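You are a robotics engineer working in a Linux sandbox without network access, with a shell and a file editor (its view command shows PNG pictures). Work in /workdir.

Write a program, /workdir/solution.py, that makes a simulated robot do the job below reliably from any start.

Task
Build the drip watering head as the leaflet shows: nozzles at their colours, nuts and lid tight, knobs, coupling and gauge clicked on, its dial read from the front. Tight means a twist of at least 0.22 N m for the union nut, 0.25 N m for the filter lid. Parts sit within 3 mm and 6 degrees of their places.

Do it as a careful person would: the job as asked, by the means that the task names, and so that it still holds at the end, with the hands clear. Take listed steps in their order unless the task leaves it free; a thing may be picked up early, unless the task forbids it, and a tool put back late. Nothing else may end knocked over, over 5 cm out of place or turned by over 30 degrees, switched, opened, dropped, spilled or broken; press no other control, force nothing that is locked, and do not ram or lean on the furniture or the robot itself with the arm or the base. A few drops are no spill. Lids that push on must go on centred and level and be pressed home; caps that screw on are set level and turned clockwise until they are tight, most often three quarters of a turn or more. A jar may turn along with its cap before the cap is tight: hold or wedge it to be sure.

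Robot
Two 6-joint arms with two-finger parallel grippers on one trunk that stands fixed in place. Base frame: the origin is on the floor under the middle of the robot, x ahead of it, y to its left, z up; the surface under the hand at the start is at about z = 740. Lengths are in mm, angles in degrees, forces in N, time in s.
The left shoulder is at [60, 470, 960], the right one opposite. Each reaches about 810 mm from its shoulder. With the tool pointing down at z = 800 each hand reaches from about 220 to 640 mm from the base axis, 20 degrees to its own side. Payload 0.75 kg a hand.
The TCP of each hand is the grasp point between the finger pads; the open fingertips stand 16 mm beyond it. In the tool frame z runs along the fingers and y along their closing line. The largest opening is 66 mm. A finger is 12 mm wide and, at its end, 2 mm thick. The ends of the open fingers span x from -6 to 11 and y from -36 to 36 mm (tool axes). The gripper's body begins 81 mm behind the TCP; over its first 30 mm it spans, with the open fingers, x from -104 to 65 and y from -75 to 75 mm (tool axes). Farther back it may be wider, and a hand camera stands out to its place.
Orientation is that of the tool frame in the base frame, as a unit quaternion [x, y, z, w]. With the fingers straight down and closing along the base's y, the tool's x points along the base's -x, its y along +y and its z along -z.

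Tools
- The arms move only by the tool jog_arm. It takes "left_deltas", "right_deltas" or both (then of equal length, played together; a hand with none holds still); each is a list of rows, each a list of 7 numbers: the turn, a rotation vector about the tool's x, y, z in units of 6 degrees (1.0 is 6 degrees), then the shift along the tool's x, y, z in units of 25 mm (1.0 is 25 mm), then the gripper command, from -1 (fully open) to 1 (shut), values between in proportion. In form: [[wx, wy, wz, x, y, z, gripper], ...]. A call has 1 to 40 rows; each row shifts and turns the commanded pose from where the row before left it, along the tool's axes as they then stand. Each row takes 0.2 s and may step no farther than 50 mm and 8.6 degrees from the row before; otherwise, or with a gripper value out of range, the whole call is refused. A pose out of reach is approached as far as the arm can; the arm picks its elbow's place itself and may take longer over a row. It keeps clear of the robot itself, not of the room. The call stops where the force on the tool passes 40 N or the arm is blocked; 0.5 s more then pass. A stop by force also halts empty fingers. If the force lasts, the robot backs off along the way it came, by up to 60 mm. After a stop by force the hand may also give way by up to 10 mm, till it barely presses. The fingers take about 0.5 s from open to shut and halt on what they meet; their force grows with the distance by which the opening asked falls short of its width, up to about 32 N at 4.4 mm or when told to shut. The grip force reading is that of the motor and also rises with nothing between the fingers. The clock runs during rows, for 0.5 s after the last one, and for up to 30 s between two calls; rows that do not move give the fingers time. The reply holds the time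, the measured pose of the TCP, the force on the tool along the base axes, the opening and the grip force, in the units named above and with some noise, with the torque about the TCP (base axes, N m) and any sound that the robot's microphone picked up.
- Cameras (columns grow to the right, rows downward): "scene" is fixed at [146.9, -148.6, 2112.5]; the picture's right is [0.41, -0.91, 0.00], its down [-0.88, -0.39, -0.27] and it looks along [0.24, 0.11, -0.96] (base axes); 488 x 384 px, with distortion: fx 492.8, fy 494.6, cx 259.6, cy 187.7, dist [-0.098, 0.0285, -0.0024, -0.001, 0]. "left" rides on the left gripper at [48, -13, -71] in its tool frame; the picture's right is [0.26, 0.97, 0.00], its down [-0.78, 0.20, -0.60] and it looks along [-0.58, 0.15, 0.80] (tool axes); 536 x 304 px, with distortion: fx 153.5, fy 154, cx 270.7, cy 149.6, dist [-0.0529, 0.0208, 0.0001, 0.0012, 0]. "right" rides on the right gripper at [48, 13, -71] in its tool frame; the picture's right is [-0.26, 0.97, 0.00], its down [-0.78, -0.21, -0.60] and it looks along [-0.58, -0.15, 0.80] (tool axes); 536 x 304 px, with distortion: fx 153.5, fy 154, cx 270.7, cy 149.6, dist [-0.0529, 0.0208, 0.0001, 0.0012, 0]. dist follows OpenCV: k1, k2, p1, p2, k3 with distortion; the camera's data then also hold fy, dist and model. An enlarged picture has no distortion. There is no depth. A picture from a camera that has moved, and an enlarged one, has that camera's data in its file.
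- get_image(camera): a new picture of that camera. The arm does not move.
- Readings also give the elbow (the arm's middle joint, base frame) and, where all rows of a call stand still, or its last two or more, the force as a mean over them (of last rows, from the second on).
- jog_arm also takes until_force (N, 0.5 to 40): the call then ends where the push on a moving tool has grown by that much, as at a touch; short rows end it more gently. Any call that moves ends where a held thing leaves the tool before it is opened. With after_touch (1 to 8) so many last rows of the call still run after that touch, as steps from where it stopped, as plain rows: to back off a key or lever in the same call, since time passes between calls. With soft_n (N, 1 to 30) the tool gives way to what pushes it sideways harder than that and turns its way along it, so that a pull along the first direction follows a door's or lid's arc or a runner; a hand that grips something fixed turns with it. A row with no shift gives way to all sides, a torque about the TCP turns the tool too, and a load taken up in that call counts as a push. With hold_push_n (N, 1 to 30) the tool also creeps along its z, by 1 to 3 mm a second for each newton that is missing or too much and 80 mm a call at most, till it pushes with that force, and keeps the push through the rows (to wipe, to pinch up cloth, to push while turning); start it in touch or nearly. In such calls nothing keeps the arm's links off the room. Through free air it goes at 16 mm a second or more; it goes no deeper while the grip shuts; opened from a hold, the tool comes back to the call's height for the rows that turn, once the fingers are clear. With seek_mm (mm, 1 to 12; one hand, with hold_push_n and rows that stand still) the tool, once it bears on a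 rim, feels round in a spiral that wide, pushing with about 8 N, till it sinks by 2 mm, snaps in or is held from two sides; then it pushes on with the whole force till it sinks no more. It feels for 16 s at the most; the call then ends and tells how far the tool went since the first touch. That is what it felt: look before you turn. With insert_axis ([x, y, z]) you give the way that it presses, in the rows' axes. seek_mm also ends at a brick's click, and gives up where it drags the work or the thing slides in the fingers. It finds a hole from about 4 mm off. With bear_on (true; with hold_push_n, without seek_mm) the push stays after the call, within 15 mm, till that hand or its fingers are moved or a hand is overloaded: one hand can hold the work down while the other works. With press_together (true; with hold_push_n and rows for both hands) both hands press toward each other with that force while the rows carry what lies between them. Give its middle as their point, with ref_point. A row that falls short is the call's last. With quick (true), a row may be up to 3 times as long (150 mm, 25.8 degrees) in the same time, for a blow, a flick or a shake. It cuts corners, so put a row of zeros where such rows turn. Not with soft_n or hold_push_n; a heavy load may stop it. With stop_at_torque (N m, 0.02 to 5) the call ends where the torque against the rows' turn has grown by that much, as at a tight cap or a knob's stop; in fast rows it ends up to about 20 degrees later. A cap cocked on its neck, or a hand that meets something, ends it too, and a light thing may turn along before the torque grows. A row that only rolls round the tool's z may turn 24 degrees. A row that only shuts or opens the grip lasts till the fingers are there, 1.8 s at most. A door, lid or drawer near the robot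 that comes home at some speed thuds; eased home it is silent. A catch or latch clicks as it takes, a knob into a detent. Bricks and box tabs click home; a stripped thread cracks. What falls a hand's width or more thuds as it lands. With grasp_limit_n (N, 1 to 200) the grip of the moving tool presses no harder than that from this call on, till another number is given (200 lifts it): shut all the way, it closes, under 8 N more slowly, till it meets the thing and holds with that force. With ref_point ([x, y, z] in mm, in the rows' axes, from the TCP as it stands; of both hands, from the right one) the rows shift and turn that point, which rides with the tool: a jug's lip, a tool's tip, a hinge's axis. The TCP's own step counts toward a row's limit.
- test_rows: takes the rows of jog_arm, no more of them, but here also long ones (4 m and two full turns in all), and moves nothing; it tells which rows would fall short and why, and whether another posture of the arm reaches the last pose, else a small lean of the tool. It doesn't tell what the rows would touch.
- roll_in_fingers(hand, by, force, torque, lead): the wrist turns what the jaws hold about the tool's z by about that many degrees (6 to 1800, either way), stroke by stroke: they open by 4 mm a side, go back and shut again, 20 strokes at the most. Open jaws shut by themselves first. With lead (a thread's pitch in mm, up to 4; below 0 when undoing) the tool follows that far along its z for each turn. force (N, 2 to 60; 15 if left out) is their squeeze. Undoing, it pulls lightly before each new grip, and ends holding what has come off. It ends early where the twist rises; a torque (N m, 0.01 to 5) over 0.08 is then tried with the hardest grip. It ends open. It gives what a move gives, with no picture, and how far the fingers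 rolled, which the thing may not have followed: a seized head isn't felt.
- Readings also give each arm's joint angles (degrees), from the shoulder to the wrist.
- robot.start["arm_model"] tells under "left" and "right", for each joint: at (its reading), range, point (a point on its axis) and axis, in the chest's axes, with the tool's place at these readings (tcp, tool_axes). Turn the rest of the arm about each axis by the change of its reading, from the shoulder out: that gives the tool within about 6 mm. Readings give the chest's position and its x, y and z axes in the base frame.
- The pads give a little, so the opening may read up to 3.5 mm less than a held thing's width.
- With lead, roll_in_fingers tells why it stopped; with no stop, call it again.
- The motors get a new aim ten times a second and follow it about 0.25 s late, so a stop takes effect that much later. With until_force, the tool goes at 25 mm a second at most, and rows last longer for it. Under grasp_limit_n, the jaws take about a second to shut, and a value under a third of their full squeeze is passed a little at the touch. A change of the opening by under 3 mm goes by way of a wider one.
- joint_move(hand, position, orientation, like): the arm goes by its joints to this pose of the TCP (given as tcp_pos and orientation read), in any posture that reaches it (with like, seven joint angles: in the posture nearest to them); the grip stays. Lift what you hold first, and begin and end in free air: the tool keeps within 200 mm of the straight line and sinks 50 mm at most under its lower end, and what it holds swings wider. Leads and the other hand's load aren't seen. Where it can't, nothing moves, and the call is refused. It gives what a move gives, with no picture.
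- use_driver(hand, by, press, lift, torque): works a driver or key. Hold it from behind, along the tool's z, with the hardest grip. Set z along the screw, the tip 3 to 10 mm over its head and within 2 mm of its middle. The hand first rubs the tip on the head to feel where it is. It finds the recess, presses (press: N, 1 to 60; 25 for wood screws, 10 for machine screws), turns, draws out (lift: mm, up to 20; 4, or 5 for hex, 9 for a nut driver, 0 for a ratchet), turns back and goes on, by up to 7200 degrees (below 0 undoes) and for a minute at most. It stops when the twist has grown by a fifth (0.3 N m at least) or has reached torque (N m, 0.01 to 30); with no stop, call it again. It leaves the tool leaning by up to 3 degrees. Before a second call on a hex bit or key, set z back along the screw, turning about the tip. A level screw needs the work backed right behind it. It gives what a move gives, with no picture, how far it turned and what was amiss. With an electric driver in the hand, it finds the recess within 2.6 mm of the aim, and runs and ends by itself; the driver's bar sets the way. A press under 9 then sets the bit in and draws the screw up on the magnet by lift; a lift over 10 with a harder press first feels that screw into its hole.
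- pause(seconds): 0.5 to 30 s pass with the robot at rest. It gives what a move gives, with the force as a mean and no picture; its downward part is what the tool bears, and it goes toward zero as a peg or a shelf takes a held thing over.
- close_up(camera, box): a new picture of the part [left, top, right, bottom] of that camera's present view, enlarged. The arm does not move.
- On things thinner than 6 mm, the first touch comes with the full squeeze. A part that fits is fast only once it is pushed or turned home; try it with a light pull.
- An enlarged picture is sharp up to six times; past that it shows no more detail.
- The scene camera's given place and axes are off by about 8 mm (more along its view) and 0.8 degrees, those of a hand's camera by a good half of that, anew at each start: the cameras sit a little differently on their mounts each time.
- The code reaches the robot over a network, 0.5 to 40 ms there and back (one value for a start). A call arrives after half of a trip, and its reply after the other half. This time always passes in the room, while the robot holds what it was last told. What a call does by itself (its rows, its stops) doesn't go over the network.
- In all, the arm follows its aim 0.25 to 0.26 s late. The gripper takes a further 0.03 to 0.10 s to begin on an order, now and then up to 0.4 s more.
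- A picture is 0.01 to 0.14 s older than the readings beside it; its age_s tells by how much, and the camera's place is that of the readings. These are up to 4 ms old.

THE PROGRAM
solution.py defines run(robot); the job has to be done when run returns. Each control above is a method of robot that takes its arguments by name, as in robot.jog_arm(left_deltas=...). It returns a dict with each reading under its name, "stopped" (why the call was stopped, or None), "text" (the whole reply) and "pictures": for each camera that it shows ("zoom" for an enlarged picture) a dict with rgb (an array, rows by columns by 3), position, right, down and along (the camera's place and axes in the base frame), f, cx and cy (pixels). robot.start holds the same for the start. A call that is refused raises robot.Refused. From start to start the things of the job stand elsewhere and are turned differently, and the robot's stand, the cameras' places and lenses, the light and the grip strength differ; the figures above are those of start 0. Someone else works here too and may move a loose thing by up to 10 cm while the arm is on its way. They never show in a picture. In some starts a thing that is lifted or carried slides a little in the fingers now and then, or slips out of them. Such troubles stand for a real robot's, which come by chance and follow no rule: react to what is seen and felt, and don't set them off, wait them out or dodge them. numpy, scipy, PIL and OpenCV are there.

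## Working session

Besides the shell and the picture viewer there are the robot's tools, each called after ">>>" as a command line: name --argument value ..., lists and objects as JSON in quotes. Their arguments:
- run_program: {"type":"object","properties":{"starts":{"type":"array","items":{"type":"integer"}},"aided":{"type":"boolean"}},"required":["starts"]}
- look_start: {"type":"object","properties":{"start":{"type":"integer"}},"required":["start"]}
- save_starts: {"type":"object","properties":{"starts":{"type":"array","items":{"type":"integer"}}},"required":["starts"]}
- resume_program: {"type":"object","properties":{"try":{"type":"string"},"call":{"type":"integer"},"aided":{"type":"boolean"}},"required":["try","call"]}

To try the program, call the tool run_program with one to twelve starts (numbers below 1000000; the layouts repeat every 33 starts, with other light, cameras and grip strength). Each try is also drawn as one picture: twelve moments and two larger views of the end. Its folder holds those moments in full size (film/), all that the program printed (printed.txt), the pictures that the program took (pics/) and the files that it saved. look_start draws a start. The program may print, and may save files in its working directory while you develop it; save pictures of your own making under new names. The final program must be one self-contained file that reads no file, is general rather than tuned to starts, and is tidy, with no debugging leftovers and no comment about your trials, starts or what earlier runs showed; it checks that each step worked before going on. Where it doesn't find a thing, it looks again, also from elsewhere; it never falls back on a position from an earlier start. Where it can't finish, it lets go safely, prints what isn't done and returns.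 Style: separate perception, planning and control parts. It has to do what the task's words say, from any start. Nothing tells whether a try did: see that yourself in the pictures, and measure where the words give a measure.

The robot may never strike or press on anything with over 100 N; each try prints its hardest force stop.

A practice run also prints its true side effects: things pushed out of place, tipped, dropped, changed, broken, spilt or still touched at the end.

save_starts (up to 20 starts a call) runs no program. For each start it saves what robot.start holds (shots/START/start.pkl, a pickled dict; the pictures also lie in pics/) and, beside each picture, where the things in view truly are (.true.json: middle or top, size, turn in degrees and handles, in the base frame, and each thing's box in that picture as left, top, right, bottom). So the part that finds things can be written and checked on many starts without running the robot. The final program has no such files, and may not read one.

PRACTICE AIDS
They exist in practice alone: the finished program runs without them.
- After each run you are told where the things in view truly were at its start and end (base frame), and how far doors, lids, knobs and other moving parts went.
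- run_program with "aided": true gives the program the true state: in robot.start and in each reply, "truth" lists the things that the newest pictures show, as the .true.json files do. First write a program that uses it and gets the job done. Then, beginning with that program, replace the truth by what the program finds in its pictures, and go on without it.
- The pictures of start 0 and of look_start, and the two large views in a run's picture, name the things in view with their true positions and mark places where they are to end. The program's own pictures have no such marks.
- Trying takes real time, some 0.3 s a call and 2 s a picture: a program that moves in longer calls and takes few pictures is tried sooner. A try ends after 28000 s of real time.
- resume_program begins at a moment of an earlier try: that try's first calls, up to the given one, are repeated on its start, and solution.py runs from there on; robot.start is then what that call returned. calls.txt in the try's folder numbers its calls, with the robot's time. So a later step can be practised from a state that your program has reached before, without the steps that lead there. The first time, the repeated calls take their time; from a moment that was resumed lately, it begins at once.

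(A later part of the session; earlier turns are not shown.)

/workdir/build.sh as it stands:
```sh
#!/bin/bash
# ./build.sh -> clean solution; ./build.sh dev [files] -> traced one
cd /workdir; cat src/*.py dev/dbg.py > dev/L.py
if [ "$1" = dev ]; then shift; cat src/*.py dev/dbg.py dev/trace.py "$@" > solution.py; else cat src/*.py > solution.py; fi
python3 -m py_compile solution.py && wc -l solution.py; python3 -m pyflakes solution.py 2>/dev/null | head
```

View /workdir/start0/pics/000_scene.png

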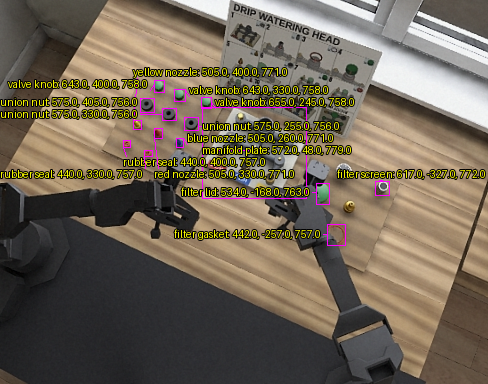

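```bash
cd /workdir; grep -n -A12 " drag " runs/044_start348/log.txt | cut -c1-260 | head -70
```

```text
39: 138.7  drag [-112.36  -14.77    0.  ] Mark(x=np.float64(544.7242055118805), y=np.float64(59.53796024000408), z=740.0, yaw=np.float64(-0.1360665078704114))
40- 144.6   plate 0.82 407 d [ 0.7 -0.6  0.5 -0.2 -0.4 -0.1] fresh v33
41- 144.6   plate 0.71 782 d [ 1.1 -1.1  1.1 -0.   0.2  0.1]  v34
42- 152.3   sunk [ 0.7 -0.5  0.2  0.  -0.1  0.1]
43- 153.6   settle [ 0.5  0.6 -0.2  0.9 -0.3  0.2]
44- 158.9   sunk [-1.9 -0.  -3.5 -0.1  0.1 -0.1]
45- 161.9    ! jog_arm stopped in row 4 (right hand): the force on the tool passed its limit at 40 N (the readings are from after the stop); the commanded pose is now the measured one []
46- 167.3 PRINT Trouble: stopped in row 4 (right hand): the force on the tool passed its limit at 40 N (the readings are from after the stop); the commanded pose is now the measured one
47- 167.3 RECOVER call 92 
48- 167.3    left [467. 124. 869.] 46.3 v35
49- 167.3    right [540.  -7. 867.] 41.1 v36
50- 183.6 find_plate 0.88 688 [541.  57. 740.] v37
51- 183.6 ===== filter screen 0 call 103 real 184
52: 183.6  drag [-110.65  -13.64    0.  ] Mark(x=np.float64(541.3089596458982), y=np.float64(57.270989426861746), z=740.0, yaw=np.float64(-0.9221550623648104))
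53- 192.4   plate 0.80 421 d [ 0.9  0.8  0.5 -0.1 -0.3 -0.1] fresh v38
54- 192.4   plate 0.71 854 d [-0.  -1.   0.1 -0.1  0.2  0.1]  v39
55- 194.3   settle [ 0.7  0.1 -1.1 -0.   0.1  0. ]
56- 199.5   sunk [-0.5  0.2 -4.   0.3  0.2 -0. ]
57- 207.9   sunk [-0.1 -0.7 -1.6 -0.   0.2  0.1]
58- 210.9    ! jog_arm stopped in row 4 (right hand): the force on the tool passed its limit at 40 N (the readings are from after the stop); the commanded pose is now the measured one []
59- 216.3 PRINT Trouble: stopped in row 4 (right hand): the force on the tool passed its limit at 40 N (the readings are from after the stop); the commanded pose is now the measured one
60- 216.3 RECOVER call 121 
61- 216.3    left [464. 123. 865.] 46.3 v40
62- 216.3    right [535.  -7. 868.] 40.8 v41
63- 232.4 find_plate 0.88 692 [537.  57. 740.] v42
64- 232.4 ===== filter screen 0 call 132 real 229
65: 232.4  drag [-103.39  -13.38    0.  ] Mark(x=np.float64(536.7864080458558), y=np.float64(56.76275615803704), z=740.0, yaw=np.float64(-1.5571315506727057))
66- 241.1   plate 0.81 425 d [ 0.4  0.4  0.2 -0.1 -0.2 -0.1] fresh v43
67- 241.1   plate 0.70 871 d [ 0.2 -0.6  0.3 -0.1  0.2  0.1]  v44
68- 244.1   settle [ 0.2 -0.8 -2.  -0.7 -0.2  0.1]
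69- 248.2   sunk [ 0.1  0.5 -0.1  0.2  0.1 -0. ]
70- 253.2   sunk [ 0.3 -0.3  0.2  0.   0.  -0.1]
71- 256.4    pull [(array([452., 124., 788.]), 31.2, [17.3, -13.9, -12.1]), (array([521., -10., 789.]), 26.0, [24.7, 18.0, -12.5])]
72- 258.1    pull [(array([433., 123., 789.]), 31.5, [19.5, -15.9, -14.0]), (array([502., -12., 789.]), 25.7, [16.5, 12.2, -11.9])]
73- 259.7    pull [(array([414., 121., 789.]), 31.5, [17.5, -14.3, -11.3]), (array([483., -14., 790.]), 25.7, [18.4, 13.1, -10.5])]
74- 261.2    pull [(array([397., 119., 789.]), 31.7, [16.5, -12.1, -11.6]), (array([466., -16., 790.]), 25.7, [19.6, 14.4, -10.1])]
75- 262.8    pull [(array([381., 116., 789.]), 31.5, [15.3, -10.7, -8.7]), (array([450., -20., 790.]), 25.7, [18.7, 13.3, -9.7])]
76- 264.3    pull [(array([365., 115., 789.]), 31.5, [18.4, -11.2, -9.8]), (array([434., -22., 791.]), 25.7, [16.1, 10.3, -9.4])]
77- 265.4    pull [(array([365., 115., 789.]), 31.5, [13.9, -2.6, 2.1]), (array([434., -22., 791.]), 25.7, [-5.4, -7.7, 2.0])]
--
84: 293.2  drag [-108.08  -14.53    0.  ] Mark(x=np.float64(438.08449089892815), y=np.float64(44.52574144256346), z=740.0, yaw=np.float64(-3.092077594354638))
85- 298.7   plate 0.87 710 d [0.1 0.1 0.6 0.  0.3 0.1] fresh v48
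86- 298.7   plate 0.84 497 d [ 0.1 -2.3 -0.2 -0.2  0.  -0.1]  v49
87- 300.7   settle [ 0.2  0.8  1.2 -0.2  0.   0.1]
88- 305.9   sunk [ 0.7  1.3 -0.2  0.2 -0.2 -0.3]
89- 313.1   sunk [ 0.4  0.1  2.  -0.2  0.1 -0. ]
90- 316.2    pull [(array([511., 108., 790.]), 27.8, [19.2, -16.0, -8.2]), (array([354., -11., 792.]), 26.3, [17.6, 22.6, -15.3])]
91- 317.9    pull [(array([492., 107., 790.]), 27.8, [12.8, -9.4, -14.7]), (array([338., -15., 792.]), 26.0, [16.7, 17.6, -11.2])]
92- 319.6    pull [(array([475., 105., 791.]), 27.8, [15.0, -10.1, -7.1]), (array([322., -18., 792.]), 26.0, [18.1, 17.2, -11.0])]
93- 321.4    pull [(array([461., 102., 791.]), 27.8, [12.9, -7.7, -4.7]), (array([307., -21., 792.]), 26.0, [18.4, 16.3, -10.0])]
94- 323.1    pull [(array([444.,  98., 792.]), 27.8, [13.2, -7.5, -4.8]), (array([289., -23., 792.]), 26.3, [16.7, 11.1, -8.8])]
95- 324.8    pull [(array([430.,  96., 792.]), 27.8, [15.8, -9.5, -4.0]), (array([272., -23., 792.]), 26.3, [17.8, 11.7, -7.1])]
96- 326.3    pull [(array([415.,  94., 791.]), 27.8, [14.2, -7.3, 0.2]), (array([256., -23., 792.]), 26.3, [19.1, 11.8, -7.4])]
```

```bash
cd /workdir && for r in runs/044_*; do echo $r; grep -E "pull" $r/log.txt | cut -c1-220 | head -3; done; grep -n "def plate_goal" -A62 src/50_planning.py
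```

```text
runs/044_start330
 149.7    pull [(array([507., 131., 783.]), 25.8, [24.6, -17.7, -6.3]), (array([497., -27., 787.]), 25.8, [18.3, 20.3, -11.6])]
 151.2    pull [(array([487., 128., 783.]), 25.8, [20.5, -14.3, -4.0]), (array([476., -31., 787.]), 25.8, [19.5, 20.9, -13.2])]
 152.7    pull [(array([472., 127., 784.]), 25.8, [20.4, -15.3, -4.8]), (array([461., -32., 787.]), 25.8, [18.0, 18.6, -13.2])]
runs/044_start336
 162.1    pull [(array([579., 135., 787.]), 31.4, [23.6, -13.4, -9.3]), (array([475., -36., 790.]), 26.0, [23.3, 21.9, -12.3])]
 163.6    pull [(array([559., 131., 787.]), 31.4, [20.1, -13.2, -8.4]), (array([456., -41., 790.]), 26.2, [21.7, 20.5, -13.7])]
 165.1    pull [(array([543., 128., 787.]), 31.4, [20.3, -11.3, -7.5]), (array([441., -45., 790.]), 26.0, [20.8, 19.2, -13.4])]
runs/044_start338
 275.9    pull [(array([479.,  18., 787.]), 25.9, [18.9, -20.9, -14.4]), (array([ 492., -139.,  791.]), 25.9, [21.4, 15.9, -6.6])]
 277.6    pull [(array([458.,  18., 788.]), 25.9, [19.9, -23.2, -16.0]), (array([ 470., -141.,  792.]), 25.9, [15.0, 12.3, -2.8])]
 279.2    pull [(array([440.,  19., 789.]), 25.9, [18.5, -21.0, -13.6]), (array([ 453., -141.,  793.]), 25.9, [17.5, 13.7, -7.6])]
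runs/044_start340
 139.1    pull [(array([459.,  81., 787.]), 25.8, [22.5, -20.1, -10.0]), (array([563., -89., 789.]), 27.4, [26.0, 17.0, -11.8])]
 140.8    pull [(array([439.,  80., 788.]), 25.8, [20.9, -18.6, -11.5]), (array([543., -90., 789.]), 27.4, [21.4, 13.9, -10.6])]
 142.4    pull [(array([421.,  80., 788.]), 26.0, [20.2, -15.8, -10.6]), (array([525., -90., 790.]), 27.4, [22.0, 14.8, -10.5])]
runs/044_start343
 152.5    pull [(array([591., 185., 791.]), 31.7, [27.8, -13.7, -4.5]), (array([478.,  15., 789.]), 26.0, [21.0, 24.1, -13.3])]
 154.1    pull [(array([572., 184., 792.]), 31.7, [24.6, -12.3, -3.5]), (array([463.,  10., 790.]), 26.0, [19.1, 21.9, -12.2])]
 156.0    pull [(array([554., 182., 792.]), 31.5, [18.7, -8.7, -3.7]), (array([447.,   6., 790.]), 26.2, [20.2, 21.0, -12.8])]
runs/044_start345
 147.1    pull [(array([407., 161., 788.]), 31.4, [16.1, -14.5, -13.9]), (array([479.,  30., 787.]), 25.8, [21.6, 22.2, -16.8])]
 148.8    pull [(array([385., 159., 789.]), 31.4, [13.3, -9.9, -11.8]), (array([457.,  28., 788.]), 25.9, [20.5, 18.5, -14.7])]
 150.4    pull [(array([367., 159., 789.]), 31.4, [15.4, -13.6, -13.9]), (array([440.,  27., 789.]), 25.8, [17.7, 17.1, -12.6])]
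runs/044_start348
 256.4    pull [(array([452., 124., 788.]), 31.2, [17.3, -13.9, -12.1]), (array([521., -10., 789.]), 26.0, [24.7, 18.0, -12.5])]
 258.1    pull [(array([433., 123., 789.]), 31.5, [19.5, -15.9, -14.0]), (array([502., -12., 789.]), 25.7, [16.5, 12.2, -11.9])]
 259.7    pull [(array([414., 121., 789.]), 31.5, [17.5, -14.3, -11.3]), (array([483., -14., 790.]), 25.7, [18.4, 13.1, -10.5])]
runs/044_start350
 154.6    pull [(array([461., 123., 782.]), 26.1, [21.3, -15.6, -12.6]), (array([457., -34., 789.]), 25.8, [17.3, 17.7, -13.5])]
 156.3    pull [(array([441., 124., 783.]), 26.1, [20.7, -15.3, -13.0]), (array([436., -34., 790.]), 25.8, [13.8, 15.3, -14.1])]
 157.8    pull [(array([421., 124., 783.]), 26.1, [17.1, -12.5, -12.5]), (array([416., -34., 790.]), 25.8, [14.3, 17.6, -13.4])]
runs/044_start351
 143.5    pull [(array([590., 138., 788.]), 31.6, [26.2, -14.1, -12.7]), (array([476., -29., 790.]), 26.0, [22.1, 24.2, -14.1])]
 145.1    pull [(array([570., 138., 788.]), 31.8, [26.0, -13.9, -13.3]), (array([457., -32., 790.]), 26.2, [19.4, 21.6, -12.6])]
 146.6    pull [(array([554., 137., 789.]), 31.8, [24.6, -12.0, -12.0]), (array([441., -32., 791.]), 26.2, [17.8, 19.0, -14.6])]
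runs/044_start356
 150.9    pull [(array([566., 128., 785.]), 31.7, [24.1, -13.0, -11.4]), (array([452., -39., 790.]), 25.9, [18.8, 19.5, -12.6])]
 152.5    pull [(array([545., 126., 786.]), 31.7, [21.2, -12.5, -12.2]), (array([432., -42., 791.]), 25.9, [19.6, 18.8, -14.8])]
 154.0    pull [(array([528., 126., 786.]), 31.7, [21.1, -12.7, -11.6]), (array([416., -44., 791.]), 25.9, [16.4, 16.8, -12.4])]
runs/044_start357
 141.1    pull [(array([469., 127., 781.]), 26.2, [18.4, -14.3, -13.5]), (array([466., -32., 789.]), 25.9, [17.3, 19.3, -12.9])]
 142.6    pull [(array([448., 126., 782.]), 26.2, [16.5, -13.2, -13.3]), (array([446., -33., 789.]), 25.9, [17.8, 21.6, -14.0])]
 144.1    pull [(array([432., 126., 782.]), 26.2, [16.1, -14.4, -12.4]), (array([429., -34., 789.]), 25.9, [14.3, 16.0, -12.9])]
runs/044_start362
 148.5    pull [(array([533.,  68., 786.]), 31.2, [22.2, -16.4, -11.7]), (array([536., -97., 788.]), 27.7, [23.0, 14.2, -11.6])]
 150.0    pull [(array([513.,  68., 787.]), 31.2, [21.1, -14.4, -12.5]), (array([515., -97., 788.]), 27.7, [16.8, 9.9, -13.0])]
 151.6    pull [(array([495.,  68., 787.]), 31.2, [20.2, -15.7, -11.0]), (array([497., -96., 789.]), 27.7, [19.4, 13.4, -11.5])]
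361:    def plate_goal(self):
362-        """The shift that brings the plate where it is best worked on, or None if it stands well enough."""
363-        plate, limits = self.bench.plate.pose, {hand: innermost(chain) for hand, chain in self.chains.items()}
364-        shifts = lattice((270, 450, 19), (-120, 120, 25), (TABLE, TABLE, 1)) - plate[:3, 3]
365-        costs = np.array([self.plate_cost(shifted(plate, shift), limits)[0] for shift in shifts]) + 0.01 * length(shifts)
366-        cost, feasible = self.plate_cost(plate, limits)
367-        best = shifts[costs.argmin()]
368-        return None if (feasible and cost < costs.min() + 5) or length(best) < 8 else best
369-
370-    def swept(self, shift):
371-        """The level outline of the plate's way."""
372-        corners = carry(self.bench.plate.pose, PLATE_CORNERS)
373-        return cv2.convexHull(np.vstack([corners, corners + shift, corners + shift * (1, 0, 0)])[:, :2].astype(np.float32))
374-
375-    def next_stroke(self, shift):
376-        """The first part of a shift of the plate: it is drawn out between the boards before it goes sideways."""
377-        corners = carry(self.bench.plate.pose, PLATE_CORNERS)[:, :2]
378-        border = np.linspace(corners, np.roll(corners, 1, 0), 24).reshape(-1, 2)
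379-        overlaps = [self.bench.board_overlap(border + share * shift[:2]) for share in np.linspace(0, 1, 12)]
380-        if max(overlaps) > max(overlaps[0], overlaps[-1], 0) + 4 and abs(shift[0]) > 15:
381-            shift = shift * (1, 0, 0)
382-        return shift / np.ceil(length(shift) / 150)
383-
384-    def pulling_grips(self, shift):
385-        """For each hand a pose and an opening at one of the plate's posts, from which both can shift it."""
386-        room, plate, options = Room(self.bench), self.bench.plate.pose, {hand: [] for hand in HANDS}
387-        for (hand, chain), (x, y, radius) in itertools.product(self.chains.items(), PLATE_POSTS):
388-            grips, gap = [], 2 * radius + 15
389-            heights = (26, 0), (33, 0.7), (41, 4 if y == OUTLET_ROW else 40)        # the other posts are short
390-            for (z, shallow), pitch, turn in itertools.product(heights, (5, 15, 25, 35, 42), range(-45, 46, 15)):
391-                post = carry(plate, (x, y, z))
392-                axes = tool_turn(heading(post - chain.shoulder) + turn, pitch)
393-                tool = pose(post - axes @ FINGERTIP, axes)
394-                cost = room.cost(chain, tool, gap)
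395-                if cost < np.inf:
396-                    cost += 0.5 * reach_cost(chain, shifted(tool, shift)) + shallow - 0.7 * (pitch / 22) ** 2
397-                    grips.append((cost, tool, gap))
398-            options[hand] += sorted(grips, key=lambda grip: grip[0])[:12]
399-        pairs = [(a[0] + b[0] + 2 * self.pull_softness((a[1], b[1]), shift), a, b)
400-                 for a, b in itertools.product(*options.values()) if length((a[1] - b[1])[:3, 3]) > 100]
401-        for cost, *grips in sorted(pairs, key=lambda pair: pair[0]):
402-            left, right = (carry(tool, np.vstack([HAND_SKIN, finger_skin(gap)[::5]])) for _, tool, gap in grips)
403-            if cost < np.inf and cdist(left, right).min() > 28:
404-                return {hand: grip[1:] for hand, grip in zip(HANDS, grips)}
405-        raise Trouble("the hands cannot both get hold of the plate")
406-
407-    def pull_softness(self, tools, shift):
408-        """The mm per N by which two arms give when they pull the plate: each is stiff only toward its shoulder."""
409-        stiffness = np.zeros((3, 3))
410-        for tool, chain in zip(tools, self.chains.values()):
411-            lever, out = (carry(tool, FINGERTIP) - self.bench.plate.pose[:3, 3])[:2], unit((tool[:3, 3] - chain.shoulder)[:2])
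412-            wrench = np.vstack([np.eye(2), (-lever[1], lever[0])])
413-            stiffness += wrench @ (np.eye(2) / 11 + np.outer(out, out) / 1.7) @ wrench.T
414-        pull = np.r_[unit(shift[:2]), 0]
415-        return pull @ np.linalg.solve(stiffness, pull)
```

```bash
cd /workdir && ./build.sh && grep -nE "open\(|truth|pickle|imwrite|log\.txt|say\(|import time|start ?[0-9]" solution.py; grep -n "print(" solution.py; awk 'length>135' solution.py | wc -l; cp solution.py dev/final_045.py
```

```text
2546 solution.py
2302:            print(f"Tight: {seat.kind.name}, at {twist:.2f} N m after {seat.turned / 360:.1f} turns")
2516:            print("Trouble:", trouble)
2542:            print("Not done:", seat.kind.name)
0
```

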